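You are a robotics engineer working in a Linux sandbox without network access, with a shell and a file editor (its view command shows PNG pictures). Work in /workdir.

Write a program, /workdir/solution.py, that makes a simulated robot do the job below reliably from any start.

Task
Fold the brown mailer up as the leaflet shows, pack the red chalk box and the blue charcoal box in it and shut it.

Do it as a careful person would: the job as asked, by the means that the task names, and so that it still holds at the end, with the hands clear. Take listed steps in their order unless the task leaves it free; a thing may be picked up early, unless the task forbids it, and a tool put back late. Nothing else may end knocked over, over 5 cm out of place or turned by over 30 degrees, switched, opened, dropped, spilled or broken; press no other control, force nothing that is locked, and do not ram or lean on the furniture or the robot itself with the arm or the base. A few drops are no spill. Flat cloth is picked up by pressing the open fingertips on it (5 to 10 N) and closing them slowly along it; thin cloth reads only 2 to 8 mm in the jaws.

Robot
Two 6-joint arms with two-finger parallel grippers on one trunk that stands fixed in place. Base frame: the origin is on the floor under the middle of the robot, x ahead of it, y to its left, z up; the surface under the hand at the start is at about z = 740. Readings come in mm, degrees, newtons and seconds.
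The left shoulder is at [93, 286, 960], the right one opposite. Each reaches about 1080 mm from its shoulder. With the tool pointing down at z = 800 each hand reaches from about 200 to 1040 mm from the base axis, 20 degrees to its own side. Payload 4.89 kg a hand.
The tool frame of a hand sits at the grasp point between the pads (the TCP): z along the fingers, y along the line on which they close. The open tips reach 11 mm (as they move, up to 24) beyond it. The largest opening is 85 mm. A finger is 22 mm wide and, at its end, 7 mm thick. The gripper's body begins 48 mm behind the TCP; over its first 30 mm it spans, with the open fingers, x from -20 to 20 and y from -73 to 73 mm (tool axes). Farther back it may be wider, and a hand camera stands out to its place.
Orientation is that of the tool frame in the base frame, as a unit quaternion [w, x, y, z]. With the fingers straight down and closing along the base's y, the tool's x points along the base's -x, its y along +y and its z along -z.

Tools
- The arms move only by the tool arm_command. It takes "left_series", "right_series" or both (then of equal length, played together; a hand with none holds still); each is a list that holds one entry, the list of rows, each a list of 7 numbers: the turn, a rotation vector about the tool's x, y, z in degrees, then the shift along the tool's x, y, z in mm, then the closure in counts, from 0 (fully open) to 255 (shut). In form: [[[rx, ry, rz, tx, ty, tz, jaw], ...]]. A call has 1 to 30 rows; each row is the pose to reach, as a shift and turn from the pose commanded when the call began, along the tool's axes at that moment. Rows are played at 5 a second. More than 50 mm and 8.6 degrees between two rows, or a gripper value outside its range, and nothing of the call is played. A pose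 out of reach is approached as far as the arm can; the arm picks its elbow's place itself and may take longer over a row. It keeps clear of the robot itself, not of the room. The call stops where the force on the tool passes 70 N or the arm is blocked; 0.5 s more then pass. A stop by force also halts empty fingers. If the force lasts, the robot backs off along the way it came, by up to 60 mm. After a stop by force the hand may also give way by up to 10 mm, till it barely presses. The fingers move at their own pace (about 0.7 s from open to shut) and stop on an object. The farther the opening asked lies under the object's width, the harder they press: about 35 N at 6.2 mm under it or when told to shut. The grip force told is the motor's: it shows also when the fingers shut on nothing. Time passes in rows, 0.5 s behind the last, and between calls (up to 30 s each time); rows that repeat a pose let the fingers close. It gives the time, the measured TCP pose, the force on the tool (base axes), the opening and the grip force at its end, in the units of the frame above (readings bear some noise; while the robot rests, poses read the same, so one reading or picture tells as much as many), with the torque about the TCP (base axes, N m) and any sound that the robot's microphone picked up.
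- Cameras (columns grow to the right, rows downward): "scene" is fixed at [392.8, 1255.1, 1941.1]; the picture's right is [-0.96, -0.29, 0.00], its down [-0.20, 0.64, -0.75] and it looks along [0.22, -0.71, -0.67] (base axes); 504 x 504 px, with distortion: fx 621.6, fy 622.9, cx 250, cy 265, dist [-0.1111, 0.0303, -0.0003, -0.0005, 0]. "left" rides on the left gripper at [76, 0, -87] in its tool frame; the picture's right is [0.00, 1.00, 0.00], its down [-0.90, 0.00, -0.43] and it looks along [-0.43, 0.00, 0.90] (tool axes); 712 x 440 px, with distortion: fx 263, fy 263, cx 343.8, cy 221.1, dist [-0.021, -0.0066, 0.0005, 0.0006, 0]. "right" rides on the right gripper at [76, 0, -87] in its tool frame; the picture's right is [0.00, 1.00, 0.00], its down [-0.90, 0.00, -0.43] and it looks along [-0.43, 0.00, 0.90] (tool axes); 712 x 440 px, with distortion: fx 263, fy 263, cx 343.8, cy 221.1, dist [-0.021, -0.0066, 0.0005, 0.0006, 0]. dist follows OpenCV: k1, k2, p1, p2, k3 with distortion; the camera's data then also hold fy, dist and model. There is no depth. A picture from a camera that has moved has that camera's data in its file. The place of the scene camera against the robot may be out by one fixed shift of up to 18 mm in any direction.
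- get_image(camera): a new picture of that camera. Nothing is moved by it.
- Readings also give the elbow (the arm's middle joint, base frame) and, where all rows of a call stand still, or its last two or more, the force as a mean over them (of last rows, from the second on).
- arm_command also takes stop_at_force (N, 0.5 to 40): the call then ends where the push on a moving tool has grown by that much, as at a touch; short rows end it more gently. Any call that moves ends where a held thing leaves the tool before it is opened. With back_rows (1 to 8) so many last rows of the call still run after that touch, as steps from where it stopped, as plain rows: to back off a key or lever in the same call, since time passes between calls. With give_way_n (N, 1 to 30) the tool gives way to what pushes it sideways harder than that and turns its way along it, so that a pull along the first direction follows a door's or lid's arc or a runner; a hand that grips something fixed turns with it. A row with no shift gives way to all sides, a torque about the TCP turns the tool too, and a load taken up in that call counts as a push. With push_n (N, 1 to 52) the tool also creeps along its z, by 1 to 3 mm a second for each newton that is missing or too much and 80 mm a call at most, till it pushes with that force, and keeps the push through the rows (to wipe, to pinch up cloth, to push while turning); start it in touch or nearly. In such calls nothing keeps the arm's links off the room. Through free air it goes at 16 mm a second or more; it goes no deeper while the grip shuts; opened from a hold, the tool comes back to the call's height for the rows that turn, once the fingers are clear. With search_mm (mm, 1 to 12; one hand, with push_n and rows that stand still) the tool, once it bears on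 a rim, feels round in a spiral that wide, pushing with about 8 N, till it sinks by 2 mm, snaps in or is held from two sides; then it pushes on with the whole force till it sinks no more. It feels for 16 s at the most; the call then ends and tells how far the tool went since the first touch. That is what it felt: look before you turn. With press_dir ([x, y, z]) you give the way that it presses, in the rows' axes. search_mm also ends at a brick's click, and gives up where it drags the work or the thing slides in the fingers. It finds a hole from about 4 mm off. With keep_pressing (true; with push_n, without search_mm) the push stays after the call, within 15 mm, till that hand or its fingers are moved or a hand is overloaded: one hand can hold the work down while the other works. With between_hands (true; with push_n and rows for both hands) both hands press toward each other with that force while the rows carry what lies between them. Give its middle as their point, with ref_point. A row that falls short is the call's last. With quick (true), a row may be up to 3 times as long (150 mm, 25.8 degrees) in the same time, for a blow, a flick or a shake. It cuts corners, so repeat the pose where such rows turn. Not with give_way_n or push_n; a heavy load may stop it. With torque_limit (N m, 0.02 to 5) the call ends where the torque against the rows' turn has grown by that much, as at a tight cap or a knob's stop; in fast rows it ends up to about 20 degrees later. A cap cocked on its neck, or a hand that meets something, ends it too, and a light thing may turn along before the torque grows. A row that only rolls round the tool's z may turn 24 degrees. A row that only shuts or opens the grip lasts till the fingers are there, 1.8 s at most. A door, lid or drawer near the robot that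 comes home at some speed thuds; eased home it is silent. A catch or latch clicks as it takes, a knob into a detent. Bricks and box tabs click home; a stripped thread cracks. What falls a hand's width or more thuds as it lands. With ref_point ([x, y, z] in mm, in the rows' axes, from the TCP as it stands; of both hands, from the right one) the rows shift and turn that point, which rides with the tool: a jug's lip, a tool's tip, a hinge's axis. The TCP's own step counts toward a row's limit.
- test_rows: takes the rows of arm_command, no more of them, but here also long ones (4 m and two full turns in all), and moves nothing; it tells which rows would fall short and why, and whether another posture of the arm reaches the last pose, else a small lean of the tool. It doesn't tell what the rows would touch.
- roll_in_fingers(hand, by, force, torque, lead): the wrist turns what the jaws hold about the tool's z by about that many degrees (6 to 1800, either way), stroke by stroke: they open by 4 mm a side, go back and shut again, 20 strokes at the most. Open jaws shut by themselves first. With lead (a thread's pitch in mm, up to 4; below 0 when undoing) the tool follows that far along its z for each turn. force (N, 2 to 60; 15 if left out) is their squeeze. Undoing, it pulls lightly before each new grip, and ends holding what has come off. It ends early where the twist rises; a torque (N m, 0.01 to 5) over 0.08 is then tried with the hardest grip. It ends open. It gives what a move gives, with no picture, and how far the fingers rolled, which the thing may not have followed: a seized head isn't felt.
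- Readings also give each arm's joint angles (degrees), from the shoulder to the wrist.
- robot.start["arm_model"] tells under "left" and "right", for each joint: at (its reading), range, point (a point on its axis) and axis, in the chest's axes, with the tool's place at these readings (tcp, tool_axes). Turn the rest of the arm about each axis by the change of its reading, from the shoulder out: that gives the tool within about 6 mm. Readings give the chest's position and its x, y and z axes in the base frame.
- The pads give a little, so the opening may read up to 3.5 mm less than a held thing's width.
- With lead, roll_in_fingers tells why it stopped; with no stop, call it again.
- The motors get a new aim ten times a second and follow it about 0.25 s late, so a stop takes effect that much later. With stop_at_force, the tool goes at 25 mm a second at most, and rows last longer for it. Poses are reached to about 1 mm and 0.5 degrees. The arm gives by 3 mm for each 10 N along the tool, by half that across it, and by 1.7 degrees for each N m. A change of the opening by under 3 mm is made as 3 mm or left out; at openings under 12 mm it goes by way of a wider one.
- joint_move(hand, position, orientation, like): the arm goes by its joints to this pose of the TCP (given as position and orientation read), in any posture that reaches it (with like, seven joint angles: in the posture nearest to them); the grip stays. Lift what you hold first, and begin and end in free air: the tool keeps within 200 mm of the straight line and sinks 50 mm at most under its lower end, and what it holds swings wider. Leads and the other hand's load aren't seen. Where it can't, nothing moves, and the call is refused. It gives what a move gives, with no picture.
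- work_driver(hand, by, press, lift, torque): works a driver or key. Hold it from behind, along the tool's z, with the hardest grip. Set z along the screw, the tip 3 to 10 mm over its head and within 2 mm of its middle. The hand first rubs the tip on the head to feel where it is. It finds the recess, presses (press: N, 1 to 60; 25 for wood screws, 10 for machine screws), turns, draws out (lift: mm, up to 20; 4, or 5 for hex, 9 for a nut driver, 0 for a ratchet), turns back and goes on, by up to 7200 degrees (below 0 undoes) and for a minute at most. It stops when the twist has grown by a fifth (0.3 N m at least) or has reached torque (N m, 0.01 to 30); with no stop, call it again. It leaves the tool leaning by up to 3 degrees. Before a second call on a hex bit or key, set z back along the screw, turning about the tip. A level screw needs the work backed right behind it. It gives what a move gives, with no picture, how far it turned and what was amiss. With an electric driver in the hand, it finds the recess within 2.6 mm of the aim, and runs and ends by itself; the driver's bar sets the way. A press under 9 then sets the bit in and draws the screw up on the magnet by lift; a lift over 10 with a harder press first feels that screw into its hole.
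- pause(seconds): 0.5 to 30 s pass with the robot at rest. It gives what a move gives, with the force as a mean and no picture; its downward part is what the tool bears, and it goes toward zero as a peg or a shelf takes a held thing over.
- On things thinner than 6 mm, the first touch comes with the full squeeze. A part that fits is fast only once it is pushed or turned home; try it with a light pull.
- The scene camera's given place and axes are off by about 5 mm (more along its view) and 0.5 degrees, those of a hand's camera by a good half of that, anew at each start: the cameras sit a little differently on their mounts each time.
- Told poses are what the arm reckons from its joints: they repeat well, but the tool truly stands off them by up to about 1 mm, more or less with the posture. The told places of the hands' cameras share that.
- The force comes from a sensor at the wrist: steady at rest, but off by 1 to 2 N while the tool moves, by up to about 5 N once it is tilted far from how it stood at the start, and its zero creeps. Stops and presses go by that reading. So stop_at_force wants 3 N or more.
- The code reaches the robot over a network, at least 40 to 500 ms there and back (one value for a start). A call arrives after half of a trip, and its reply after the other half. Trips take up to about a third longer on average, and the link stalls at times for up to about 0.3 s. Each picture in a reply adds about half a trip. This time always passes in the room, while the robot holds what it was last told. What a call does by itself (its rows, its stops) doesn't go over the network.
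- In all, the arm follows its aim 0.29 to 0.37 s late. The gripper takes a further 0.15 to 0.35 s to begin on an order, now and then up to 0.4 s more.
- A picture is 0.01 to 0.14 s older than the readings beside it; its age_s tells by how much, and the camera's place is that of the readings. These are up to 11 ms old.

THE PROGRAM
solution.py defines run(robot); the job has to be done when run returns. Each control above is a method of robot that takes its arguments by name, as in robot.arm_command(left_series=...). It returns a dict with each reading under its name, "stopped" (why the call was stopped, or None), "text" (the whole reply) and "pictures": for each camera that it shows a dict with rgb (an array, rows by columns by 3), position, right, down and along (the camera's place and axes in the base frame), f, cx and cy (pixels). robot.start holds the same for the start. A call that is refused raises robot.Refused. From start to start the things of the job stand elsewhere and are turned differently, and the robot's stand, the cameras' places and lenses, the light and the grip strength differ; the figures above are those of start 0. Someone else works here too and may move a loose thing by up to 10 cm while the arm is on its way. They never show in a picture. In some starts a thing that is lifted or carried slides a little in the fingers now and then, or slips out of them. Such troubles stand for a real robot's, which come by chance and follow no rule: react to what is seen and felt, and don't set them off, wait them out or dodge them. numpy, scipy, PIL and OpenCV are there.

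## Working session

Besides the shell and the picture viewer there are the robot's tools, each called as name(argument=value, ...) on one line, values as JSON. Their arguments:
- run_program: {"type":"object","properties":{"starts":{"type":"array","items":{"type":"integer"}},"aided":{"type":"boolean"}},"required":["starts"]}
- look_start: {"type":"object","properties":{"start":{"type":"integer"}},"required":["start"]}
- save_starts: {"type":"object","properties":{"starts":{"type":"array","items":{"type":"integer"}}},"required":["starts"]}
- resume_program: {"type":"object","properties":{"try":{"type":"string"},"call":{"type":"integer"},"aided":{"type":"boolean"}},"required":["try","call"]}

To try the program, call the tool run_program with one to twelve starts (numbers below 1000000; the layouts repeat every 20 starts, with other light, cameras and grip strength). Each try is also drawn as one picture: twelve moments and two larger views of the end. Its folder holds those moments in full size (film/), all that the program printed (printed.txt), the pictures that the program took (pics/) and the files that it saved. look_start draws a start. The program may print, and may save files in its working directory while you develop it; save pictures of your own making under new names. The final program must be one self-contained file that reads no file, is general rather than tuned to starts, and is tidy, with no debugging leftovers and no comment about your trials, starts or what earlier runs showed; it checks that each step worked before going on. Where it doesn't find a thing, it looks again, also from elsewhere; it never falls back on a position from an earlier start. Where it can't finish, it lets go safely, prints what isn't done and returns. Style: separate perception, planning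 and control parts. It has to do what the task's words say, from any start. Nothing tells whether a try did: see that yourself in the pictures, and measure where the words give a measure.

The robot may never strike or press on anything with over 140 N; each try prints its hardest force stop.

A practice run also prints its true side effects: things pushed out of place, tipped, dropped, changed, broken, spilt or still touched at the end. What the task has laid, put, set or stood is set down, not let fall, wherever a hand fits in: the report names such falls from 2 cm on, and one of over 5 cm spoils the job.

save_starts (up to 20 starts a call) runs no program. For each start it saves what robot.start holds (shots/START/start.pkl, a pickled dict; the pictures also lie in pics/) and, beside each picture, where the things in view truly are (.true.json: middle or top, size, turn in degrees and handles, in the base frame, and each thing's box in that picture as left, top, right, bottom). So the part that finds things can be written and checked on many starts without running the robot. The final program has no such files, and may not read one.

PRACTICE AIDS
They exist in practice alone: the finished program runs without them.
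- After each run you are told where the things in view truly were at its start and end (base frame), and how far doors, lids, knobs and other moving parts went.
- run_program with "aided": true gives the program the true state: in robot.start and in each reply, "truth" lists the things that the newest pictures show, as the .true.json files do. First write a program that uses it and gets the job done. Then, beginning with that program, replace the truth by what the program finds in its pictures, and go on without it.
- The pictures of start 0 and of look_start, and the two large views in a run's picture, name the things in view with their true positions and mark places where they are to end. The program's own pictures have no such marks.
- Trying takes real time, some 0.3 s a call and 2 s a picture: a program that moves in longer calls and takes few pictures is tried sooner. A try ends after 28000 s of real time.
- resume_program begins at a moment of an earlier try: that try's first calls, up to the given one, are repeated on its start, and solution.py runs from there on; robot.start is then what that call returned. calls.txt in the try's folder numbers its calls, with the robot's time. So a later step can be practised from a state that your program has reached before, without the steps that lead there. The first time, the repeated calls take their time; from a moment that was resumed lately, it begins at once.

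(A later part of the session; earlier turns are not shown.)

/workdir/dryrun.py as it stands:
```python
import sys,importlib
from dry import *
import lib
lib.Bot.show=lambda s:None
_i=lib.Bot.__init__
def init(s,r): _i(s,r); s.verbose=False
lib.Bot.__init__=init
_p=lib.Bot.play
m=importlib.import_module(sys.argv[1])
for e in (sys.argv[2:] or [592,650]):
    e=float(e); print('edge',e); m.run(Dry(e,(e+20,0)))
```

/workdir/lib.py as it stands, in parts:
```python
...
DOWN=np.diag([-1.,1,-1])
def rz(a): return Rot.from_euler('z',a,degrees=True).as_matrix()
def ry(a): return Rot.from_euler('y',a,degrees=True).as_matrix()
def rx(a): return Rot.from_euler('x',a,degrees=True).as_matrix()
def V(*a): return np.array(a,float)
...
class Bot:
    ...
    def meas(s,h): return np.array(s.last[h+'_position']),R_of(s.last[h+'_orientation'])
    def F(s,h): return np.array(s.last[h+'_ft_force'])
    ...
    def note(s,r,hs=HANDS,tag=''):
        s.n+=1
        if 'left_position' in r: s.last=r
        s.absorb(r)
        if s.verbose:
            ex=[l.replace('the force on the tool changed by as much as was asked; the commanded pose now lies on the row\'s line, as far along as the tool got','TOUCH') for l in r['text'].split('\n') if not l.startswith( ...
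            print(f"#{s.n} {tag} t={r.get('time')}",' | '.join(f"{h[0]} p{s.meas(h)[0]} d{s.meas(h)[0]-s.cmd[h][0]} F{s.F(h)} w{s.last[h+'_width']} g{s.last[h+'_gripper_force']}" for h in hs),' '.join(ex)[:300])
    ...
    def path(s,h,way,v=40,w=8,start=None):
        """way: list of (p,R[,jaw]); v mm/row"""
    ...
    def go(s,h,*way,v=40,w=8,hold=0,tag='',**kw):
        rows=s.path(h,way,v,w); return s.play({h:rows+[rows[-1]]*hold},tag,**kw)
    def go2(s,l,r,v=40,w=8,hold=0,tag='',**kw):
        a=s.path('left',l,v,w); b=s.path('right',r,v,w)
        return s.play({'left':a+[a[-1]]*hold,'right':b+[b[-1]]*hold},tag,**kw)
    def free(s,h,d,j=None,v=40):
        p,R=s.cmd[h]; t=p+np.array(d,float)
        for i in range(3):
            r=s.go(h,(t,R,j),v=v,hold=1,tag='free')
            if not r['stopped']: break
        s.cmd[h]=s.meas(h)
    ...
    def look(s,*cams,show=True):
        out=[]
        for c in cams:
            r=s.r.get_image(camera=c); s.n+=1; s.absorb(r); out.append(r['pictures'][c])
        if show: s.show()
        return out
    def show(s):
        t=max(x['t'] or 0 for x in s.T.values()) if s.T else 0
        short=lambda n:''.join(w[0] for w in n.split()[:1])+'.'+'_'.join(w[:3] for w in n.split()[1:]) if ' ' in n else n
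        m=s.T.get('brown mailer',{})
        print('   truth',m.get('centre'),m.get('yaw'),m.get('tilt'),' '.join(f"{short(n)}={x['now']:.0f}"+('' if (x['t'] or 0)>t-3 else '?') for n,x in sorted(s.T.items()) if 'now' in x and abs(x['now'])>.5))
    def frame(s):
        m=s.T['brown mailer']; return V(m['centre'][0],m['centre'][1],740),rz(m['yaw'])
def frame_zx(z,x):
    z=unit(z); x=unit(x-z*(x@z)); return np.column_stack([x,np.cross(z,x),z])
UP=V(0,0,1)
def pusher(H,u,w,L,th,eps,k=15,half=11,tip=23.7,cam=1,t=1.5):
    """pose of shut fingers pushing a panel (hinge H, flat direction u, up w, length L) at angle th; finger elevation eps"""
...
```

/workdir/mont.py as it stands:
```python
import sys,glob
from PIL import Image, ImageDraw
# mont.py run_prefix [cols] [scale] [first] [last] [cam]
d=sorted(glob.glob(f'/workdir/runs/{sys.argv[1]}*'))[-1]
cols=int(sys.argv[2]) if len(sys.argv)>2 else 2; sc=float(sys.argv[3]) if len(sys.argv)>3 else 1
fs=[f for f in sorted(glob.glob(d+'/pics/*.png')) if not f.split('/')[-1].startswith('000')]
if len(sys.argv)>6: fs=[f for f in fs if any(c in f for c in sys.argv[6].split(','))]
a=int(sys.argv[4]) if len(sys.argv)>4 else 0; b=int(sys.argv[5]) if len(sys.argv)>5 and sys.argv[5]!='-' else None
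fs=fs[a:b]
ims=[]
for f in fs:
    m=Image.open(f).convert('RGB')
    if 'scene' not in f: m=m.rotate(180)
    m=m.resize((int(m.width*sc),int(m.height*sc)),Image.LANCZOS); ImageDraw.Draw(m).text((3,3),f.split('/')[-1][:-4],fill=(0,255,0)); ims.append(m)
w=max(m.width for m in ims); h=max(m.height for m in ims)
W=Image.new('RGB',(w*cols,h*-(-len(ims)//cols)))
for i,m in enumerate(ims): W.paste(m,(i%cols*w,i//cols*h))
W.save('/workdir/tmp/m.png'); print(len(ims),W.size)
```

```bash
cd /workdir && cat > steps.py <<'E'
from lib import *
def tiplen(w): return np.sqrt(57.5**2-(w/2-5.7)**2)-33.5
def jaw(w): return 255 if w<=0 else max(0,(85.2-w)*3)
def mirror(R,s): return R if s>0 else np.diag([-1.,1,1])@R@np.diag([1.,-1,1])
def aim(az,el,cam):
    """right hand; az 0 = from the right, 90 = from the front"""
    a,e=np.radians([az,el]); d=V(np.cos(e)*np.cos(a),-np.cos(e)*np.sin(a),np.sin(e))
    return frame_zx(-d,V(*cam))
def pol(a,r=1): return r*np.cos(np.radians(a)),r*np.sin(np.radians(a))
def reach(R,n): return 11*abs(R[:,0]@n)+7*abs(R[:,1]@n)
def touch(p,n,R): return V(*p)+V(*n)*(1.5+reach(R,V(*n)))
UPRIGHT=aim(0,90,(0,-1,0))
class Fr:
    def __init__(s,c,M,side=1): s.c,s.M,s.s=c,M,side; s.h=HN[side]; s.S=V(side,1,1)
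    def side(s,k): return Fr(s.c,s.M,k)
    @property
    def other(s): return s.side(-s.s)
    def pt(s,*p): return s.c+s.M@(V(*p)*s.S)
    def vec(s,*p): return s.M@(V(*p)*s.S)
    def __call__(s,tip,R,w=0): Rw=s.M@mirror(R,s.s); return (s.pt(*tip)-Rw[:,2]*tiplen(w),Rw,jaw(w))
    def keep(s,b): return mirror(s.M.T@b.cmd[s.h][1],s.s)
HN={1:'right',-1:'left'}
def press(b,h,f,n=8):
    p,R=b.cmd[h]; return b.go(h,(p,R),hold=n,push_n=f,press_dir=list(R.T@V(0,0,-1)),keep_pressing=True,tag='press')
def slide(b,h,c0,yaw0,c1,yaw1,f=15):
    R=rz(yaw0+90)@DOWN
    b.go(h,(c0+V(0,0,100),R,0),(c0+V(0,0,18),R))
    b.go(h,(c0+V(0,0,18),R),hold=6,push_n=f)
    z=b.cmd[h][0][2]
    b.go(h,(V(c1[0],c1[1],z),rz(yaw1-yaw0)@R),v=15,w=5,push_n=f)
    b.free(h,(0,0,100))
SET=18
def back(b,F,top=150):
    L=F.other; RL=aim(90,18,(0,0,-1)); R=aim(0,28,(0,0,1)); d=reach(RL,UP)
    b.go2([L((60,-120,200),RL),L((30,-92,d+20),RL)],[F((220,100,150),R),F((145,170,60),R),F((145,170,13),R)])
    b.go(L.h,L((30,-92,d+3-22),RL),v=6,hold=1,tag='seesaw')
    b.go(F.h,F((98,170,13),R),v=15,tag='under'); b.show()
    b.go(L.h,L((30,-92,d+30),RL),L((10,5,d+30),RL),L((10,5,d+12),RL),v=15)
    press(b,L.h,38)
    def P(a):
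        r=np.interp(a,[90,125],[118,74]); x=np.interp(a,[100,125],[98,62]); y,z=pol(a,r); ny,nz=pol(a-90)
        return F(touch((x,51.5+y,z+1.5),(0,ny,nz),R),R)
    b.go(F.h,*[P(a) for a in np.linspace(18,130,16)],tag='back')
    b.go(F.h,*[P(a) for a in np.linspace(134,top,5)],hold=SET,tag='back'); b.show()
    b.go(F.h,*[P(a) for a in np.linspace(top-5,68,11)],F((220,110,120),R)); b.show()
    b.free(L.h,(0,0,40))
def front(b,F,top=153):
    L=F.other; H=aim(0,78,(0,-1,0))
    P=lambda th:pusher(F.pt(50,-51.5,1.5),F.vec(0,-1,0),UP,58,th,45 if th<100 else 45+(th-100)*.5,cam=-1,k=10)
    p,R=P(-14); u=F.vec(0,-30,0)
    b.go(L.h,L((45,-60,120),L.keep(b)),L((45,-30,100),H),L((45,5,40),H),L((45,14,14),H)); press(b,L.h,35)
    b.go(F.h,F((200,-100,150),F.M.T@R),(p+u+V(0,0,100),R,255),(p+u,R),(p,R))
    b.go(F.h,*[P(t) for t in np.linspace(-6,130,18)],tag='front')
    b.go(F.h,*[P(t) for t in np.linspace(134,top,5)],hold=SET,tag='front'); b.show()
    b.go(F.h,*[P(t) for t in np.linspace(top-5,65,11)],F((80,-130,100),F.M.T@R)); b.show()
    b.free(L.h,(0,0,30))
HOLD=mirror(ry(-15)@rx(14)@mirror(UPRIGHT,-1)@rz(33),-1)
def holder(b,F,f=30):
    b.go(F.h,F((45,-25,110),HOLD),F((26,8,30),HOLD),F((26,10,reach(HOLD,UP)+12),HOLD)); press(b,F.h,f)
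def unhold(b,F):
    b.free(F.h,F.vec(5,-5,40)); b.go(F.h,F((45,-30,110),F.keep(b)))
EARR=aim(0,45,(0,-1,0))
def ears(b,F,top=148):
    R=EARR
    b.go(F.h,F((200,-100,130),F.keep(b)),F((200,-100,110),R))
    for e in(-1,1):
        def P(a,z=20):
            r,off=(38,-11) if a<=90 else (np.interp(a,[90,125],[16,33]),11)
            x,y=pol(a,r); nx,ny=pol(a-90,1.5)
            yw=np.interp(a,[0,60,100,145],[54,51,52,56])
            return F((85+x+nx+5,e*(yw-y-ny-off),z),R)
        b.go(F.h,F((170,e*100,70),R),F((125,e*100,20),R))
        b.go(F.h,*[P(a) for a in np.linspace(0,top,15)],hold=15,tag='ear'); b.show()
        b.go(F.h,*[P(a) for a in np.linspace(top,90,4)],F((125,e*25,30),R),F((170,e*25,70),R))
    b.show()
def nudge(b,F):
    R=EARR
    b.go(F.h,F((170,95,110),R),F((110,95,110),R),F((110,51.5+13-7,110),R),v=25,tag='nudge'); b.show()
    b.go(F.h,F((110,85,110),R),F((170,85,110),R),F((170,-90,90),R),F((70,-90,48),R),F((70,-51.5-13,48),R),v=25,tag='nudge'); b.show()
    b.go(F.h,F((70,-90,48),R),F((180,-100,100),R)); b.show()
ROD=aim(50,25,(0,0,-1))
def rod_under(b,F,x):
    b.go(F.h,F((x+10,-110,100),F.keep(b)),F((x+10,-100,60),ROD),F((x+10,-75,-24),ROD),F((x,-32,-24),ROD))
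def rod_sweep(b,F,x0,r,top,hold):
    def P(a):
        x,z=pol(a,r); nx,nz=pol(a-90); return F(touch((x0+x,np.interp(a,[38,55],[-32,-10]),z+1.5),(nx,0,nz),ROD),ROD)
    b.go(F.h,*[P(a) for a in np.linspace(0,top,13)],v=12,hold=hold,tag='sweep'); b.show()
    b.go(F.h,*[P(a) for a in np.linspace(top-10,45,5)],F((x0+r+25,-70,30),ROD),F((200,-110,100),ROD)); b.show()
def crease(b,F):
    L=F.other; R=rx(12)@aim(0,90,(1,0,0))
    b.go(L.h,L((-20,-40,130),L.keep(b)),L((-114,-30,110),R),L((-114,8,16),R)); press(b,L.h,25)
    rod_under(b,F,188); rod_sweep(b,F,146.3,42,95,SET)
    b.free(L.h,F.vec(0,-8,40)); b.go(L.h,L((-114,-30,110),R),L((20,-40,130),R))
def raise_side(b,F):
    rod_under(b,F,130); rod_sweep(b,F,88,42,90,SET)
def jaws(F,inner,outer,y=-5):
    d=V(*outer)-V(*inner); w=np.linalg.norm(d); m=(V(*outer)+V(*inner))/2
    return F((m[0],y,m[1]),ry(np.degrees(np.arctan2(-d[1],d[0])))@UPRIGHT,w)
def roll(b,F):
    O=lambda x,z:jaws(F,(x-47,z+17),(x,z))
    b.go(F.h,O(220,120),O(215,60),v=30)
    b.go(F.h,O(130,60),O(108,50),v=12,tag='plough'); b.show()
    b.go(F.h,O(90,46),v=6,tag='plough'); b.show()
    for i,o in(((47,41.5),(90,32)),((61,27),(90,24)),((73,22),(90,22))):
        b.go(F.h,jaws(F,i,o),v=4,w=2,tag='down'); b.show()
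    b.go(F.h,F((84.6,-5,22),UPRIGHT,5),hold=5,tag='pinch'); b.show()
E
cat > whole.py <<'E'
from steps import *
def tray(b,F):
    L=F.other
    back(b,F); front(b,F); print('ears',b.n)
    holder(b,L); ears(b,F); unhold(b,L); crease(b,F); print('left ears',b.n)
    b.go(L.h,L((200,-100,150),L.keep(b)))
    holder(b,F); ears(b,L); unhold(b,F); crease(b,L); print('nudge',b.n)
    holder(b,F); b.go(L.h,L((200,-60,110),EARR)); nudge(b,L); print('raise',b.n)
    raise_side(b,L); print('roll',b.n); roll(b,L)
def run(robot):
    b=Bot(robot); tray(b,Fr(*b.frame()))
E
python dryrun.py whole
cat > solution.py <<'E'
import sys; sys.path.insert(0,'/workdir')
from whole import *
def run(robot):
    b=Bot(robot); b.look('right'); b.verbose=2
    tray(b,Fr(*b.frame())); b.look('left','scene')
E
sed -n 1,8p runs/011_start9/calls.txt
```

```text
edge 592.0
ears 16
  !! call 28 {'hands': (13.9, 'block', 'knuckle+', 12)}
  !! call 29 {'hands': (13.9, 'block', 'knuckle+', 0)}
  !! call 31 {'hands': (10.1, 'spring-', 'pad+', 14)}
  !! call 32 {'hands': (10.1, 'spring-', 'pad+', 0)}
left ears 35
  !! call 48 {'hands': (13.9, 'knuckle-', 'block', 12)}
  !! call 49 {'hands': (13.9, 'knuckle-', 'block', 0)}
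  !! call 51 {'hands': (10.1, 'pad-', 'spring+', 14)}
  !! call 52 {'hands': (10.1, 'pad-', 'spring+', 0)}
nudge 55
raise 61
roll 65
edge 650.0
ears 16
  !! call 28 {'hands': (13.9, 'block', 'knuckle+', 12)}
  !! call 29 {'hands': (13.9, 'block', 'knuckle+', 0)}
  !! call 31 {'hands': (10.1, 'spring-', 'pad+', 14)}
  !! call 32 {'hands': (10.1, 'spring-', 'pad+', 0)}
left ears 35
  !! call 48 {'hands': (13.9, 'knuckle-', 'block', 12)}
  !! call 49 {'hands': (13.9, 'knuckle-', 'block', 0)}
  !! call 51 {'hands': (10.1, 'pad-', 'spring+', 14)}
  !! call 52 {'hands': (10.1, 'pad-', 'spring+', 0)}
nudge 55
raise 61
roll 65
1 3.5 s arm_command
2 5.7 s arm_command
3 8.6 s arm_command
4 9.9 s arm_command
5 11.1 s arm_command
6 13.2 s arm_command
7 13.4 s get_image
8 18.4 s arm_command
```

```bash
cd /workdir && python - <<'E'
s=open('lib.py').read()
s=s.replace("""        if s.verbose:
            ex=""","""        s.tag=tag; s.hs=hs
        if s.verbose is True or (s.verbose and (r.get('stopped') or 'sound' in r['text'] or 'click' in r['text'] or 'reach' in r['text'])):
            ex=""")
a=s.index("        print('   truth'"); e=s.index("    def frame(s)")
s=s[:a]+"""        o=getattr(s,'old',{}); new={short(n):round(x['now']) for n,x in s.T.items() if 'now' in x}; new['@']=(*[round(v) for v in m.get('centre',[0,0])[:2]],round(m.get('yaw',0)),m.get('tilt'))
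        hs=getattr(s,'hs',[])
        print(f"  #{s.n} {getattr(s,'tag','')}",' '.join(f"{k}={v}" for k,v in sorted(new.items()) if o.get(k,0)!=v),*[f"F{h[0]}{s.F(h)} w{s.last[h+'_width']}" for h in hs if np.linalg.norm(s.F(h))>5 or s.last[h+'_width']>1]); s.old=new
"""+s[e:]
open('lib.py','w').write(s)
E
```

```text
(no output)
```

resume_program(try="011_start9", call=6, aided=true)

```text
start 9: the program crashed; ended at 196 s after 54 calls; force stops 0; side effects: order mailer left side is still touched; picture: runs/017_start9/film.png
truly, at the start (base frame, mm): brown mailer middle [739.0, 25.0, 741.0], turned -99.0 degrees; red chalk box middle [809.0, -238.0, 748.0], turned -54.0 degrees; brown mailer inside top [743.0, 24.0, 743.0], turned -99.0 degrees; blue charcoal box middle [843.0, 353.0, 748.0], turned 155.0 degrees; brown mailer right inner wall middle [710.0, -154.0, 741.0], turned to -0.0 degrees (shut 90.0, open 0.0); brown mailer right front ear middle [644.0, -69.0, 741.0], turned to -0.0 degrees (shut 90.0, open 0.0); brown mailer right wall top middle [715.0, -123.0, 741.0], turned to -0.0 degrees (shut 90.0, open 0.0); brown mailer left front ear middle [677.0, 143.0, 741.0], turned to -0.0 degrees (shut 90.0, open 0.0); brown mailer left inner wall middle [767.0, 204.0, 741.0], turned to -0.0 degrees (shut 90.0, open 0.0); brown mailer right outer wall middle [720.0, -91.0, 741.0], turned to -0.0 degrees (shut 90.0, open 0.0); brown mailer left wall top middle [762.0, 173.0, 741.0], turned to -0.0 degrees (shut 90.0, open 0.0); brown mailer left outer wall middle [757.0, 141.0, 741.0], turned to -0.0 degrees (shut 90.0, open 0.0); brown mailer right back ear middle [800.0, -94.0, 741.0], turned to 0.0 degrees (shut 90.0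, open 0.0); brown mailer front wall middle [659.0, 37.0, 741.0], turned to 0.0 degrees (shut 90.0, open 0.0); brown mailer left back ear middle [833.0, 118.0, 741.0], turned to 0.0 degrees (shut 90.0, open 0.0)
truly, at the end (base frame, mm): brown mailer middle [610.0, 16.0, 742.0], turned -89.0 degrees; red chalk box middle [810.0, -202.0, 748.0], turned -56.0 degrees; brown mailer inside top [614.0, 16.0, 743.0], turned -89.0 degrees; blue charcoal box middle [843.0, 353.0, 748.0], turned 155.0 degrees; brown mailer left outer wall middle [608.0, 134.0, 741.0], turned to -0.0 degrees (shut 90.0, open 0.0); brown mailer left back ear middle [644.0, 104.0, 773.0], turned to 85.5 degrees (shut 90.0, open 0.0); brown mailer left wall top middle [608.0, 165.0, 744.0], turned to 46.1 degrees (shut 90.0, open 0.0); brown mailer left front ear middle [575.0, 104.0, 772.0], turned to 81.7 degrees (shut 90.0, open 0.0); brown mailer left inner wall middle [607.0, 186.0, 767.0], turned to 1.4 degrees (shut 90.0, open 0.0); brown mailer left lid wing middle [683.0, 116.0, 847.0], turned to 0.8 degrees (shut 90.0, open 0.0); brown mailer back wall middle [668.0, 17.0, 770.0], turned to 77.1 degrees (shut 90.0, open 0.0); brown mailer front wall middle [554.0, 15.0, 770.0], turned to 80.7 degrees (shut 90.0, open 0.0); brown mailer lid middle [685.0, 18.0, 847.0], turned to 1.0 degrees (shut 90.0, open 0.0); brown mailer right front ear middle [578.0, -71.0, 772.0], turned to 86.6 degrees (shut 90.0, open 0.0); brown mailer right back ear middle [648.0, -72.0, 773.0], turned to 80.5 degrees (shut 90.0, open 0.0); brown mailer tuck flap middle [701.0, 18.0, 920.0], turned to 0.0 degrees (shut 90.0, open 0.0)
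truly, parts that move: brown mailer right inner wall turns from 90 (shut) to 0 (open) degrees: -0 at the start, -0 to 10.7 on the way, 1.4 at the end; brown mailer right front ear turns from 90 (shut) to 0 (open) degrees: -0 at the start, -27.9 to 150.6 on the way, 86.6 at the end; brown mailer right wall top turns from 90 (shut) to 0 (open) degrees: -0 at the start, -0 to 84.6 on the way, 46.6 at the end; brown mailer left front ear turns from 90 (shut) to 0 (open) degrees: -0 at the start, -27.9 to 144.1 on the way, 81.7 at the end; brown mailer left inner wall turns from 90 (shut) to 0 (open) degrees: -0 at the start, -0 to 10.8 on the way, 1.4 at the end; brown mailer right outer wall turns from 90 (shut) to 0 (open) degrees: -0 at the start, -0 to 0.1 on the way, 0 at the end; brown mailer left wall top turns from 90 (shut) to 0 (open) degrees: -0 at the start, -0 to 83.6 on the way, 46.1 at the end; brown mailer left outer wall turns from 90 (shut) to 0 (open) degrees: -0 at the start, -0 to 0.1 on the way, -0 at the end
  #1  @=(612, 16, -90, 0)
  #4 under @=(611, 16, -90, 15)
  #8 back @=(610, 16, -90, 0) b.wal=145 l.bac_ear=-23 lid=1 r.bac_ear=-23 r.lid_win=10 Fr[ 7.2 -0.1  3.2] w0.0
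  #9  b.wal=81 l.bac_ear=-9 r.bac_ear=-9
  #15 front @=(612, 16, -89, 0) b.wal=80 f.wal=147 l.fro_ear=-28 r.fro_ear=-28 Fr[-4.5  1.7  7.3] w0.0
  #16  b.wal=79 f.wal=84 l.fro_ear=-12 r.fro_ear=-12
ears 17
  #22 ear @=(613, 16, -89, 0) f.wal=80 r.fro_ear=151
  #25 ear b.wal=78 f.wal=79 r.bac_ear=142 r.fro_ear=87
  #26  r.bac_ear=80
  #33 sweep @=(612, 17, -89, 0) b.wal=77 r.inn_wal=10 r.wal_top=85
  #34  r.inn_wal=1 r.wal_top=47
left ears 36
  #42 ear @=(611, 17, -89, 0) f.wal=81 l.fro_ear=144
  #45 ear @=(612, 17, -89, 0) b.wal=78 l.bac_ear=151 l.fro_ear=82
  #46  b.wal=77 l.bac_ear=86 l.lid_win=1
  #53 sweep @=(610, 16, -89, 0) l.inn_wal=11 l.wal_top=84
#54  t=195.6 l p[489.4 231.5 843.7] d[ 3.9  1.7 -6.3] F[-0.8 -0.3  1.2] w0.0 g25.9 left hand out of reach, approached as far as the arm can: row 10 (row 10: the arm would meet the robot's body; short by 7.0 mm and 0.0 degrees)
Traceback (most recent call last):
  File "solution.py", line 5, in run
    tray(b,Fr(*b.frame())); b.look('left','scene')
    ~~~~^^^^^^^^^^^^^^^^^^
  File "/workdir/whole.py", line 7, in tray
    holder(b,F); ears(b,L); unhold(b,F); crease(b,L); print('nudge',b.n)
                                         ~~~~~~^^^^^
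  File "/workdir/steps.py", line 92, in crease
    rod_under(b,F,188); rod_sweep(b,F,146.3,42,95,SET)
                        ~~~~~~~~~^^^^^^^^^^^^^^^^^^^^^
  File "/workdir/steps.py", line 88, in rod_sweep
    b.go(F.h,*[P(a) for a in np.linspace(top-10,45,5)],F((x0+r+25,-70,30),ROD),F((200,-110,100),ROD)); b.show()
    ~~~~^^^^^^^^^^^^^^^^^^^^^^^^^^^^^^^^^^^^^^^^^^^^^^^^^^^^^^^^^^^^^^^^^^^^^^^^^^^^^^^^^^^^^^^^^^^^^
  File "/workdir/lib.py", line 71, in go
    rows=s.path(h,way,v,w); return s.play({h:rows+[rows[-1]]*hold},tag,**kw)
                                   ~~~~~~^^^^^^^^^^^^^^^^^^^^^^^^^^^^^^^^^^^
  File "/workdir/lib.py", line 54, in play
    if 'out of reach' in r['text']: raise RuntimeError('reach')
                                    ^^^^^^^^^^^^^^^^^^^^^^^^^^^
RuntimeError: reach
```

```bash
cd /workdir
tail -3 runs/017_start9/calls.txt
python - <<'E'
s=open('steps.py').read()
s=s.replace("b.go(F.h,F((x+10,-110,100),F.keep(b)),F((x+10,-100,60),ROD),F((x+10,-75,-24),ROD),F((x,-32,-24),ROD))",
 "b.go(F.h,F((200,-75,90),F.keep(b)),F((x+15,-75,60),ROD),F((x+10,-70,-24),ROD),F((x,-32,-24),ROD))")
s=s.replace("F((x0+r+25,-70,30),ROD),F((200,-110,100),ROD)); b.show()","F((x0+r+25,-70,30),ROD),F((210,-70,70),EARR)); b.show()")
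open('steps.py','w').write(s)
E
cat > solution.py <<'E'
import sys; sys.path.insert(0,'/workdir')
from whole import *
def run(robot):
    b=Bot(robot); b.look('right'); b.verbose=2
    F=Fr(*b.frame()); L=F.other
    b.go('left',L((210,-70,70),EARR))
    b.free('right',L.vec(0,-8,40)); b.go('right',F((-114,-30,110),F.keep(b)),F((20,-40,130),F.keep(b)))
    holder(b,F); b.go(L.h,L((200,-60,110),EARR)); nudge(b,L)
    raise_side(b,L); b.look('scene'); roll(b,L); b.look('left','scene')
E
```

```text
58 191.4 s arm_command
59 192.7 s arm_command
60 195.6 s arm_command
```

resume_program(try="017_start9", call=60, aided=true)

```text
start 9: the program ran to its end; ended at 252 s after 24 calls; force stops 0; side effects: order mailer is still touched; order mailer left side is still touched; order mailer left inner is still touched; picture: runs/018_start9/film.png
truly, at the start (base frame, mm): brown mailer middle [739.0, 25.0, 741.0], turned -99.0 degrees; red chalk box middle [809.0, -238.0, 748.0], turned -54.0 degrees; brown mailer inside top [743.0, 24.0, 743.0], turned -99.0 degrees; blue charcoal box middle [843.0, 353.0, 748.0], turned 155.0 degrees; brown mailer right inner wall middle [710.0, -154.0, 741.0], turned to -0.0 degrees (shut 90.0, open 0.0); brown mailer right front ear middle [644.0, -69.0, 741.0], turned to -0.0 degrees (shut 90.0, open 0.0); brown mailer right wall top middle [715.0, -123.0, 741.0], turned to -0.0 degrees (shut 90.0, open 0.0); brown mailer left front ear middle [677.0, 143.0, 741.0], turned to -0.0 degrees (shut 90.0, open 0.0); brown mailer left inner wall middle [767.0, 204.0, 741.0], turned to -0.0 degrees (shut 90.0, open 0.0); brown mailer right outer wall middle [720.0, -91.0, 741.0], turned to -0.0 degrees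 (shut 90.0, open 0.0); brown mailer left wall top middle [762.0, 173.0, 741.0], turned to -0.0 degrees (shut 90.0, open 0.0); brown mailer left outer wall middle [757.0, 141.0, 741.0], turned to -0.0 degrees (shut 90.0, open 0.0); brown mailer right back ear middle [800.0, -94.0, 741.0], turned to 0.0 degrees (shut 90.0, open 0.0); brown mailer front wall middle [659.0, 37.0, 741.0], turned to 0.0 degrees (shut 90.0, open 0.0); brown mailer left back ear middle [833.0, 118.0, 741.0], turned to 0.0 degrees (shut 90.0, open 0.0)
truly, at the end (base frame, mm): brown mailer middle [610.0, 16.0, 741.0], turned -89.0 degrees; red chalk box middle [810.0, -202.0, 748.0], turned -56.0 degrees; brown mailer inside top [614.0, 16.0, 743.0], turned -89.0 degrees; blue charcoal box middle [843.0, 353.0, 748.0], turned 155.0 degrees; brown mailer left wall top middle [608.0, 101.0, 801.0], turned to 71.9 degrees (shut 90.0, open 0.0); brown mailer left inner wall middle [608.0, 98.0, 773.0], turned to 108.2 degrees (shut 90.0, open 0.0); brown mailer left outer wall middle [608.0, 104.0, 771.0], turned to 90.0 degrees (shut 90.0, open 0.0); brown mailer left front ear middle [575.0, 100.0, 772.0], turned to 89.5 degrees (shut 90.0, open 0.0); brown mailer left back ear middle [641.0, 102.0, 772.0], turned to 89.5 degrees (shut 90.0, open 0.0); brown mailer back wall middle [665.0, 17.0, 770.0], turned to 82.9 degrees (shut 90.0, open 0.0); brown mailer right back ear middle [645.0, -72.0, 772.0], turned to 80.5 degrees (shut 90.0, open 0.0); brown mailer right front ear middle [579.0, -71.0, 772.0], turned to 86.6 degrees (shut 90.0, open 0.0); brown mailer front wall middle [555.0, 15.0, 770.0], turned to 83.0 degrees (shut 90.0, open 0.0); brown mailer right outer wall middle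 [613.0, -101.0, 741.0], turned to 0.0 degrees (shut 90.0, open 0.0); brown mailer left lid wing middle [671.0, 116.0, 849.0], turned to 1.3 degrees (shut 90.0, open 0.0); brown mailer lid middle [674.0, 18.0, 849.0], turned to 1.0 degrees (shut 90.0, open 0.0)
truly, parts that move: brown mailer right inner wall turns from 90 (shut) to 0 (open) degrees: -0 at the start, -0 to 10.7 on the way, 1.3 at the end; brown mailer right front ear turns from 90 (shut) to 0 (open) degrees: -0 at the start, -27.9 to 150.6 on the way, 86.6 at the end; brown mailer right wall top turns from 90 (shut) to 0 (open) degrees: -0 at the start, -0 to 84.6 on the way, 46.5 at the end; brown mailer left front ear turns from 90 (shut) to 0 (open) degrees: -0 at the start, -27.9 to 144.1 on the way, 89.5 at the end; brown mailer left inner wall turns from 90 (shut) to 0 (open) degrees: -0 at the start, -0 to 108.3 on the way, 108.2 at the end; brown mailer right outer wall turns from 90 (shut) to 0 (open) degrees: -0 at the start, -0 to 0.1 on the way, 0 at the end; brown mailer left wall top turns from 90 (shut) to 0 (open) degrees: -0 at the start, -0 to 85.9 on the way, 71.9 at the end; brown mailer left outer wall turns from 90 (shut) to 0 (open) degrees: -0 at the start, -0 to 90.4 on the way, 90 at the end
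  #1  @=(610, 16, -89, 0) b.wal=77 f.wal=81 l.bac_ear=86 l.fro_ear=82 l.inn_wal=1 l.lid_win=1 l.wal_top=46 lid=1 r.bac_ear=80 r.fro_ear=87
  #8 nudge @=(609, 16, -89, 0) b.wal=92 r.inn_wal=1 r.lid_win=10 r.wal_top=47
  #9 nudge @=(610, 16, -89, 0) b.wal=82 f.wal=89
  #10  f.wal=84
  #13 sweep b.wal=81 f.wal=82 l.bac_ear=89 l.fro_ear=89 l.out_wal=88
  #14  l.bac_ear=86 l.fro_ear=82
  #15  
  #17 plough f.wal=81 l.bac_ear=90 l.fro_ear=90 l.inn_wal=8 l.out_wal=90 l.wal_top=69 r.wal_top=46 Fl[0.1 1.7 2.7] w50.4
  #18 plough b.wal=82 l.inn_wal=13 l.wal_top=74 Fl[0.5 1.4 3.2] w50.8
#19 down t=246.3 l p[604.7  88.5 798.7] d[ 1.  -0.6  0.8] F[-0.5  0.4  4. ] w44.0 g0.9 stopped in row 5 (left hand): the held thing left the tool; the commanded pose is now the measured one
  #19 down f.wal=82 l.inn_wal=38 l.wal_top=80 Fl[-0.5  0.4  4. ] w44.0
#20 down t=247.9 l p[603.6  93.7 790.6] d[-0.  -0.1  1.9] F[-0.7 -1.   3.1] w29.1 g0.7 stopped in row 4 (left hand): the held thing left the tool; the commanded pose is now the measured one
  #20 down b.wal=83 f.wal=83 l.inn_wal=63 l.wal_top=84 Fl[-0.7 -1.   3.1] w29.1
  #21 down l.inn_wal=78 l.wal_top=86 Fl[ 0.4 -2.3  6.6] w19.2
  #22 pinch l.bac_ear=89 l.fro_ear=89 l.inn_wal=102 l.out_wal=89 l.wal_top=72 Fl[-0.8 -1.6  9.1] w13.2
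  #24 pinch l.bac_ear=90 l.fro_ear=90 l.inn_wal=108 l.out_wal=90 Fl[-0.8 -1.6  9.1] w13.2
```

```bash
cd /workdir && tail -5 runs/018_start9/calls.txt
cat > solution.py <<'E'
import sys; sys.path.insert(0,'/workdir')
from whole import *
def run(robot):
    b=Bot(robot); b.look('left'); b.verbose=2
    F=Fr(*b.frame()); L=F.other; print(b.last['left_width'],b.jaw,b.cmd['left'][0])
    b.jaw['left']=jaw(17)
    for w in(12,8,5,0):
        r=b.go('left',L((84.6,-5,22),UPRIGHT,w),hold=5,tag='pinch'); b.show(); print(w,r['left_gripper_force'],[l for l in r['text'].split('\n') if not l.startswith(SKIP)],[k for k in r if not k.startswith(SKIP)])
    b.go('left',L((84.6,-5,22),UPRIGHT,30),hold=5,tag='open'); b.show()
    b.go('left',L((84.6,-5,130),UPRIGHT,30),hold=2,tag='up'); b.look('left','scene')
E
```

```text
80 247.9 s arm_command
81 249.4 s arm_command
82 251.5 s arm_command
83 251.7 s get_image
84 252.0 s get_image
```

resume_program(try="018_start9", call=81, aided=true)

```text
start 9: the program ran to its end; ended at 265 s after 9 calls; force stops 0; side effects: order mailer is still touched; picture: runs/019_start9/film.png
truly, at the start (base frame, mm): brown mailer middle [739.0, 25.0, 741.0], turned -99.0 degrees; red chalk box middle [809.0, -238.0, 748.0], turned -54.0 degrees; brown mailer inside top [743.0, 24.0, 743.0], turned -99.0 degrees; blue charcoal box middle [843.0, 353.0, 748.0], turned 155.0 degrees; brown mailer right inner wall middle [710.0, -154.0, 741.0], turned to -0.0 degrees (shut 90.0, open 0.0); brown mailer right front ear middle [644.0, -69.0, 741.0], turned to -0.0 degrees (shut 90.0, open 0.0); brown mailer right wall top middle [715.0, -123.0, 741.0], turned to -0.0 degrees (shut 90.0, open 0.0); brown mailer left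 front ear middle [677.0, 143.0, 741.0], turned to -0.0 degrees (shut 90.0, open 0.0); brown mailer left inner wall middle [767.0, 204.0, 741.0], turned to -0.0 degrees (shut 90.0, open 0.0); brown mailer right outer wall middle [720.0, -91.0, 741.0], turned to -0.0 degrees (shut 90.0, open 0.0); brown mailer left wall top middle [762.0, 173.0, 741.0], turned to -0.0 degrees (shut 90.0, open 0.0); brown mailer left outer wall middle [757.0, 141.0, 741.0], turned to -0.0 degrees (shut 90.0, open 0.0); brown mailer right back ear middle [800.0, -94.0, 741.0], turned to 0.0 degrees (shut 90.0, open 0.0); brown mailer front wall middle [659.0, 37.0, 741.0], turned to 0.0 degrees (shut 90.0, open 0.0); brown mailer left back ear middle [833.0, 118.0, 741.0], turned to 0.0 degrees (shut 90.0, open 0.0)
truly, at the end (base frame, mm): brown mailer middle [610.0, 16.0, 741.0], turned -89.0 degrees; red chalk box middle [810.0, -202.0, 748.0], turned -56.0 degrees; brown mailer inside top [614.0, 16.0, 743.0], turned -89.0 degrees; blue charcoal box middle [843.0, 353.0, 748.0], turned 155.0 degrees; brown mailer back wall middle [665.0, 18.0, 770.0], turned to 82.8 degrees (shut 90.0, open 0.0); brown mailer right back ear middle [645.0, -72.0, 772.0], turned to 80.5 degrees (shut 90.0, open 0.0); brown mailer right front ear middle [580.0, -71.0, 772.0], turned to 86.6 degrees (shut 90.0, open 0.0); brown mailer front wall middle [555.0, 15.0, 770.0], turned to 82.9 degrees (shut 90.0, open 0.0); brown mailer left lid wing middle [672.0, 116.0, 849.0], turned to 1.3 degrees (shut 90.0, open 0.0); brown mailer right outer wall middle [613.0, -101.0, 741.0], turned to 0.0 degrees (shut 90.0, open 0.0); brown mailer left wall top middle [608.0, 101.0, 800.0], turned to 76.4 degrees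 (shut 90.0, open 0.0); brown mailer lid middle [674.0, 18.0, 849.0], turned to 1.0 degrees (shut 90.0, open 0.0); brown mailer left inner wall middle [608.0, 98.0, 773.0], turned to 102.7 degrees (shut 90.0, open 0.0); brown mailer right lid wing middle [673.0, -80.0, 849.0], turned to 9.9 degrees (shut 90.0, open 0.0); brown mailer tuck flap middle [682.0, 18.0, 923.0], turned to 0.0 degrees (shut 90.0, open 0.0); brown mailer left back ear middle [641.0, 102.0, 772.0], turned to 89.4 degrees (shut 90.0, open 0.0)
truly, parts that move: brown mailer right inner wall turns from 90 (shut) to 0 (open) degrees: -0 at the start, -0 to 1.3 on the way, 1.3 at the end; brown mailer right front ear turns from 90 (shut) to 0 (open) degrees: -0 at the start, -0 to 86.6 on the way, 86.6 at the end; brown mailer right wall top turns from 90 (shut) to 0 (open) degrees: -0 at the start, -0 to 46.6 on the way, 46.5 at the end; brown mailer left front ear turns from 90 (shut) to 0 (open) degrees: -0 at the start, -0 to 90.1 on the way, 89.4 at the end; brown mailer left inner wall turns from 90 (shut) to 0 (open) degrees: -0 at the start, -0 to 104 on the way, 102.7 at the end; brown mailer right outer wall turns from 90 (shut) to 0 (open) degrees: -0 at the start, -0 to -0 on the way, 0 at the end; brown mailer left wall top turns from 90 (shut) to 0 (open) degrees: -0 at the start, -0 to 85.9 on the way, 76.4 at the end; brown mailer left outer wall turns from 90 (shut) to 0 (open) degrees: -0 at the start, -0 to 90.4 on the way, 89.6 at the end
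  #1  @=(610, 16, -89, 0) b.wal=83 f.wal=83 l.bac_ear=89 l.fro_ear=89 l.inn_wal=78 l.lid_win=1 l.out_wal=90 l.wal_top=86 lid=1 r.bac_ear=80 r.fro_ear=87
19.2 {'left': 197.39999999999998, 'right': 255} [603.4  97.  787.8]
  #2 pinch l.inn_wal=88 l.out_wal=89 l.wal_top=80 Fl[-3.3 -6.6 11.4] w16.8
12 19.6 [] ['stopped', 'text', 'truth', 'pictures']
  #3 pinch l.bac_ear=90 l.fro_ear=90 l.inn_wal=104 l.out_wal=90 l.wal_top=76 Fl[ 0.4 -0.2  9.5] w9.6
8 23.1 [] ['stopped', 'text', 'truth', 'pictures']
  #4 pinch  Fl[ 0.3 -0.3  9.2] w9.6
5 23.3 [] ['stopped', 'text', 'truth', 'pictures']
  #5 pinch  Fl[ 0.5 -0.3  9.5] w9.6
0 22.6 [] ['stopped', 'text', 'truth', 'pictures']
  #6 open l.bac_ear=89 l.fro_ear=89 l.inn_wal=103 Fl[0.4 0.2 0.4] w29.6
  #9 up r.lid_win=10 Fl[ 0.2 -0.1  0.6] w29.6
```

```bash
cd /workdir && python mont.py 019 2 1 -2
```

```text
2 (1424, 504)
```

View /workdir/tmp/m.png

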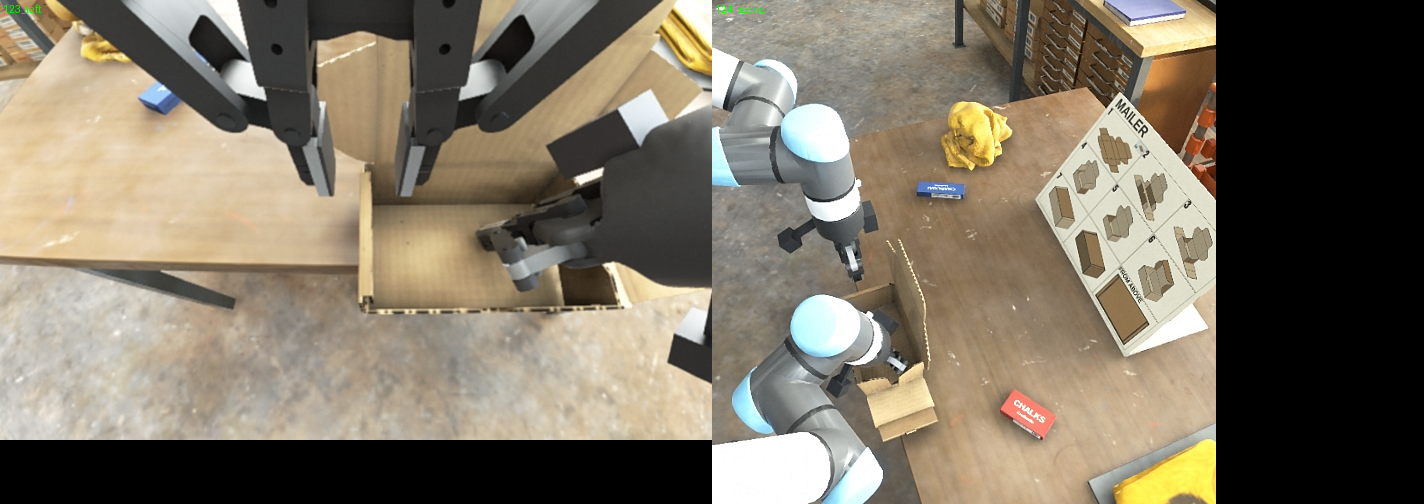

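```bash
cd /workdir
tail -3 runs/019_start9/calls.txt
cat > solution.py <<'E'
import sys; sys.path.insert(0,'/workdir')
from whole import *
def run(robot):
    b=Bot(robot); b.look('left'); b.verbose=2
    F=Fr(*b.frame()); L=F.other
    b.go('left',L((83,-5,100),UPRIGHT,0),L((83,-5,68),UPRIGHT,0),hold=3)
    for f in(4,8,15,25,35):
        p,R=b.cmd['left']; r=b.go('left',(p,R),hold=10,push_n=f); b.show(); print(f,b.meas('left')[0],b.T['left wall top']['now'],[l for l in r['text'].split('\n') if not l.startswith(SKIP)],[k for k in r if not k.startswith(SKIP)])
    b.free('left',(0,0,60)); b.look('left')
E
```

```text
88 264.8 s arm_command
89 265.0 s get_image
90 265.3 s get_image
```

resume_program(try="019_start9", call=88, aided=true)

```text
start 9: the program ran to its end; ended at 284 s after 9 calls; force stops 0; side effects: order mailer is still touched; picture: runs/020_start9/film.png
truly, at the start (base frame, mm): brown mailer middle [739.0, 25.0, 741.0], turned -99.0 degrees; red chalk box middle [809.0, -238.0, 748.0], turned -54.0 degrees; brown mailer inside top [743.0, 24.0, 743.0], turned -99.0 degrees; blue charcoal box middle [843.0, 353.0, 748.0], turned 155.0 degrees; brown mailer right inner wall middle [710.0, -154.0, 741.0], turned to -0.0 degrees (shut 90.0, open 0.0); brown mailer right front ear middle [644.0, -69.0, 741.0], turned to -0.0 degrees (shut 90.0, open 0.0); brown mailer right wall top middle [715.0, -123.0, 741.0], turned to -0.0 degrees (shut 90.0, open 0.0); brown mailer left front ear middle [677.0, 143.0, 741.0], turned to -0.0 degrees (shut 90.0, open 0.0); brown mailer left inner wall middle [767.0, 204.0, 741.0], turned to -0.0 degrees (shut 90.0, open 0.0); brown mailer right outer wall middle [720.0, -91.0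, 741.0], turned to -0.0 degrees (shut 90.0, open 0.0); brown mailer left wall top middle [762.0, 173.0, 741.0], turned to -0.0 degrees (shut 90.0, open 0.0); brown mailer left outer wall middle [757.0, 141.0, 741.0], turned to -0.0 degrees (shut 90.0, open 0.0); brown mailer right back ear middle [800.0, -94.0, 741.0], turned to 0.0 degrees (shut 90.0, open 0.0); brown mailer front wall middle [659.0, 37.0, 741.0], turned to 0.0 degrees (shut 90.0, open 0.0); brown mailer left back ear middle [833.0, 118.0, 741.0], turned to 0.0 degrees (shut 90.0, open 0.0)
truly, at the end (base frame, mm): brown mailer middle [610.0, 16.0, 741.0], turned -89.0 degrees; red chalk box middle [810.0, -202.0, 748.0], turned -56.0 degrees; brown mailer inside top [614.0, 16.0, 743.0], turned -89.0 degrees; blue charcoal box middle [843.0, 353.0, 748.0], turned 155.0 degrees; brown mailer back wall middle [663.0, 17.0, 771.0], turned to 88.4 degrees (shut 90.0, open 0.0); brown mailer right back ear middle [642.0, -72.0, 770.0], turned to 80.5 degrees (shut 90.0, open 0.0); brown mailer left lid wing middle [661.0, 116.0, 850.0], turned to 1.3 degrees (shut 90.0, open 0.0); brown mailer right front ear middle [582.0, -71.0, 770.0], turned to 86.5 degrees (shut 90.0, open 0.0); brown mailer front wall middle [558.0, 15.0, 770.0], turned to 88.4 degrees (shut 90.0, open 0.0); brown mailer left wall top middle [608.0, 101.0, 799.0], turned to 94.3 degrees (shut 90.0, open 0.0); brown mailer right outer wall middle [613.0, -101.0, 741.0], turned to 0.0 degrees (shut 90.0, open 0.0); brown mailer left inner wall middle [608.0, 98.0, 771.0], turned to 85.0 degrees (shut 90.0, open 0.0); brown mailer left outer wall middle [608.0, 105.0, 771.0], turned to 89.5 degrees (shut 90.0, open 0.0); brown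 mailer lid middle [664.0, 17.0, 849.0], turned to 1.0 degrees (shut 90.0, open 0.0); brown mailer left back ear middle [638.0, 102.0, 770.0], turned to 89.4 degrees (shut 90.0, open 0.0); brown mailer right lid wing middle [662.0, -80.0, 850.0], turned to 9.9 degrees (shut 90.0, open 0.0)
truly, parts that move: brown mailer right inner wall turns from 90 (shut) to 0 (open) degrees: -0 at the start, -0 to -0 on the way, -0 at the end; brown mailer right front ear turns from 90 (shut) to 0 (open) degrees: -0 at the start, -0 to 86.6 on the way, 86.5 at the end; brown mailer right wall top turns from 90 (shut) to 0 (open) degrees: -0 at the start, -0 to -0 on the way, -0 at the end; brown mailer left front ear turns from 90 (shut) to 0 (open) degrees: -0 at the start, -0 to 89.8 on the way, 89.4 at the end; brown mailer left inner wall turns from 90 (shut) to 0 (open) degrees: -0 at the start, -0 to 104 on the way, 85 at the end; brown mailer right outer wall turns from 90 (shut) to 0 (open) degrees: -0 at the start, -0 to -0 on the way, 0 at the end; brown mailer left wall top turns from 90 (shut) to 0 (open) degrees: -0 at the start, -0 to 94.4 on the way, 94.3 at the end; brown mailer left outer wall turns from 90 (shut) to 0 (open) degrees: -0 at the start, -0 to 90.3 on the way, 89.5 at the end
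  #1  @=(610, 16, -89, 0) b.wal=83 f.wal=83 l.bac_ear=89 l.inn_wal=103 l.lid_win=1 l.wal_top=76 lid=1 r.bac_ear=80 r.fro_ear=87 r.lid_win=10
#3  t=270.1 l p[603.4  98.5 825.1] d[-0.2 -0.4 -6.6] F[0.7 0.3 4.1] w0.0 g25.1 heard: click
  #3  b.wal=85 f.wal=85 l.fro_ear=89 l.inn_wal=99 l.out_wal=90 l.wal_top=80 r.fro_ear=86
4 [603.4  98.5 825.1] 80.5 ['heard: click'] ['stopped', 'text', 'heard', 'truth', 'pictures']
  #4  b.wal=88 f.wal=88 l.bac_ear=90 l.fro_ear=90 Fl[0.  0.5 8.2] w0.0
8 [603.4  98.3 824.9] 80.5 [] ['stopped', 'text', 'truth', 'pictures']
  #5  l.fro_ear=89 l.inn_wal=88 l.wal_top=91 Fl[-2.6 -0.3 14.5] w0.0
15 [603.4  98.3 823.9] 91.1 [] ['stopped', 'text', 'truth', 'pictures']
  #6  l.fro_ear=90 l.inn_wal=85 l.wal_top=94 Fl[-5.6  0.  26.5] w0.0
25 [603.7  97.7 823.4] 94.4 [] ['stopped', 'text', 'truth', 'pictures']
  #7   Fl[-8.1  1.1 35.8] w0.0
35 [603.7  97.6 823.3] 94.3 [] ['stopped', 'text', 'truth', 'pictures']
  #9 free l.bac_ear=89 l.fro_ear=89
```

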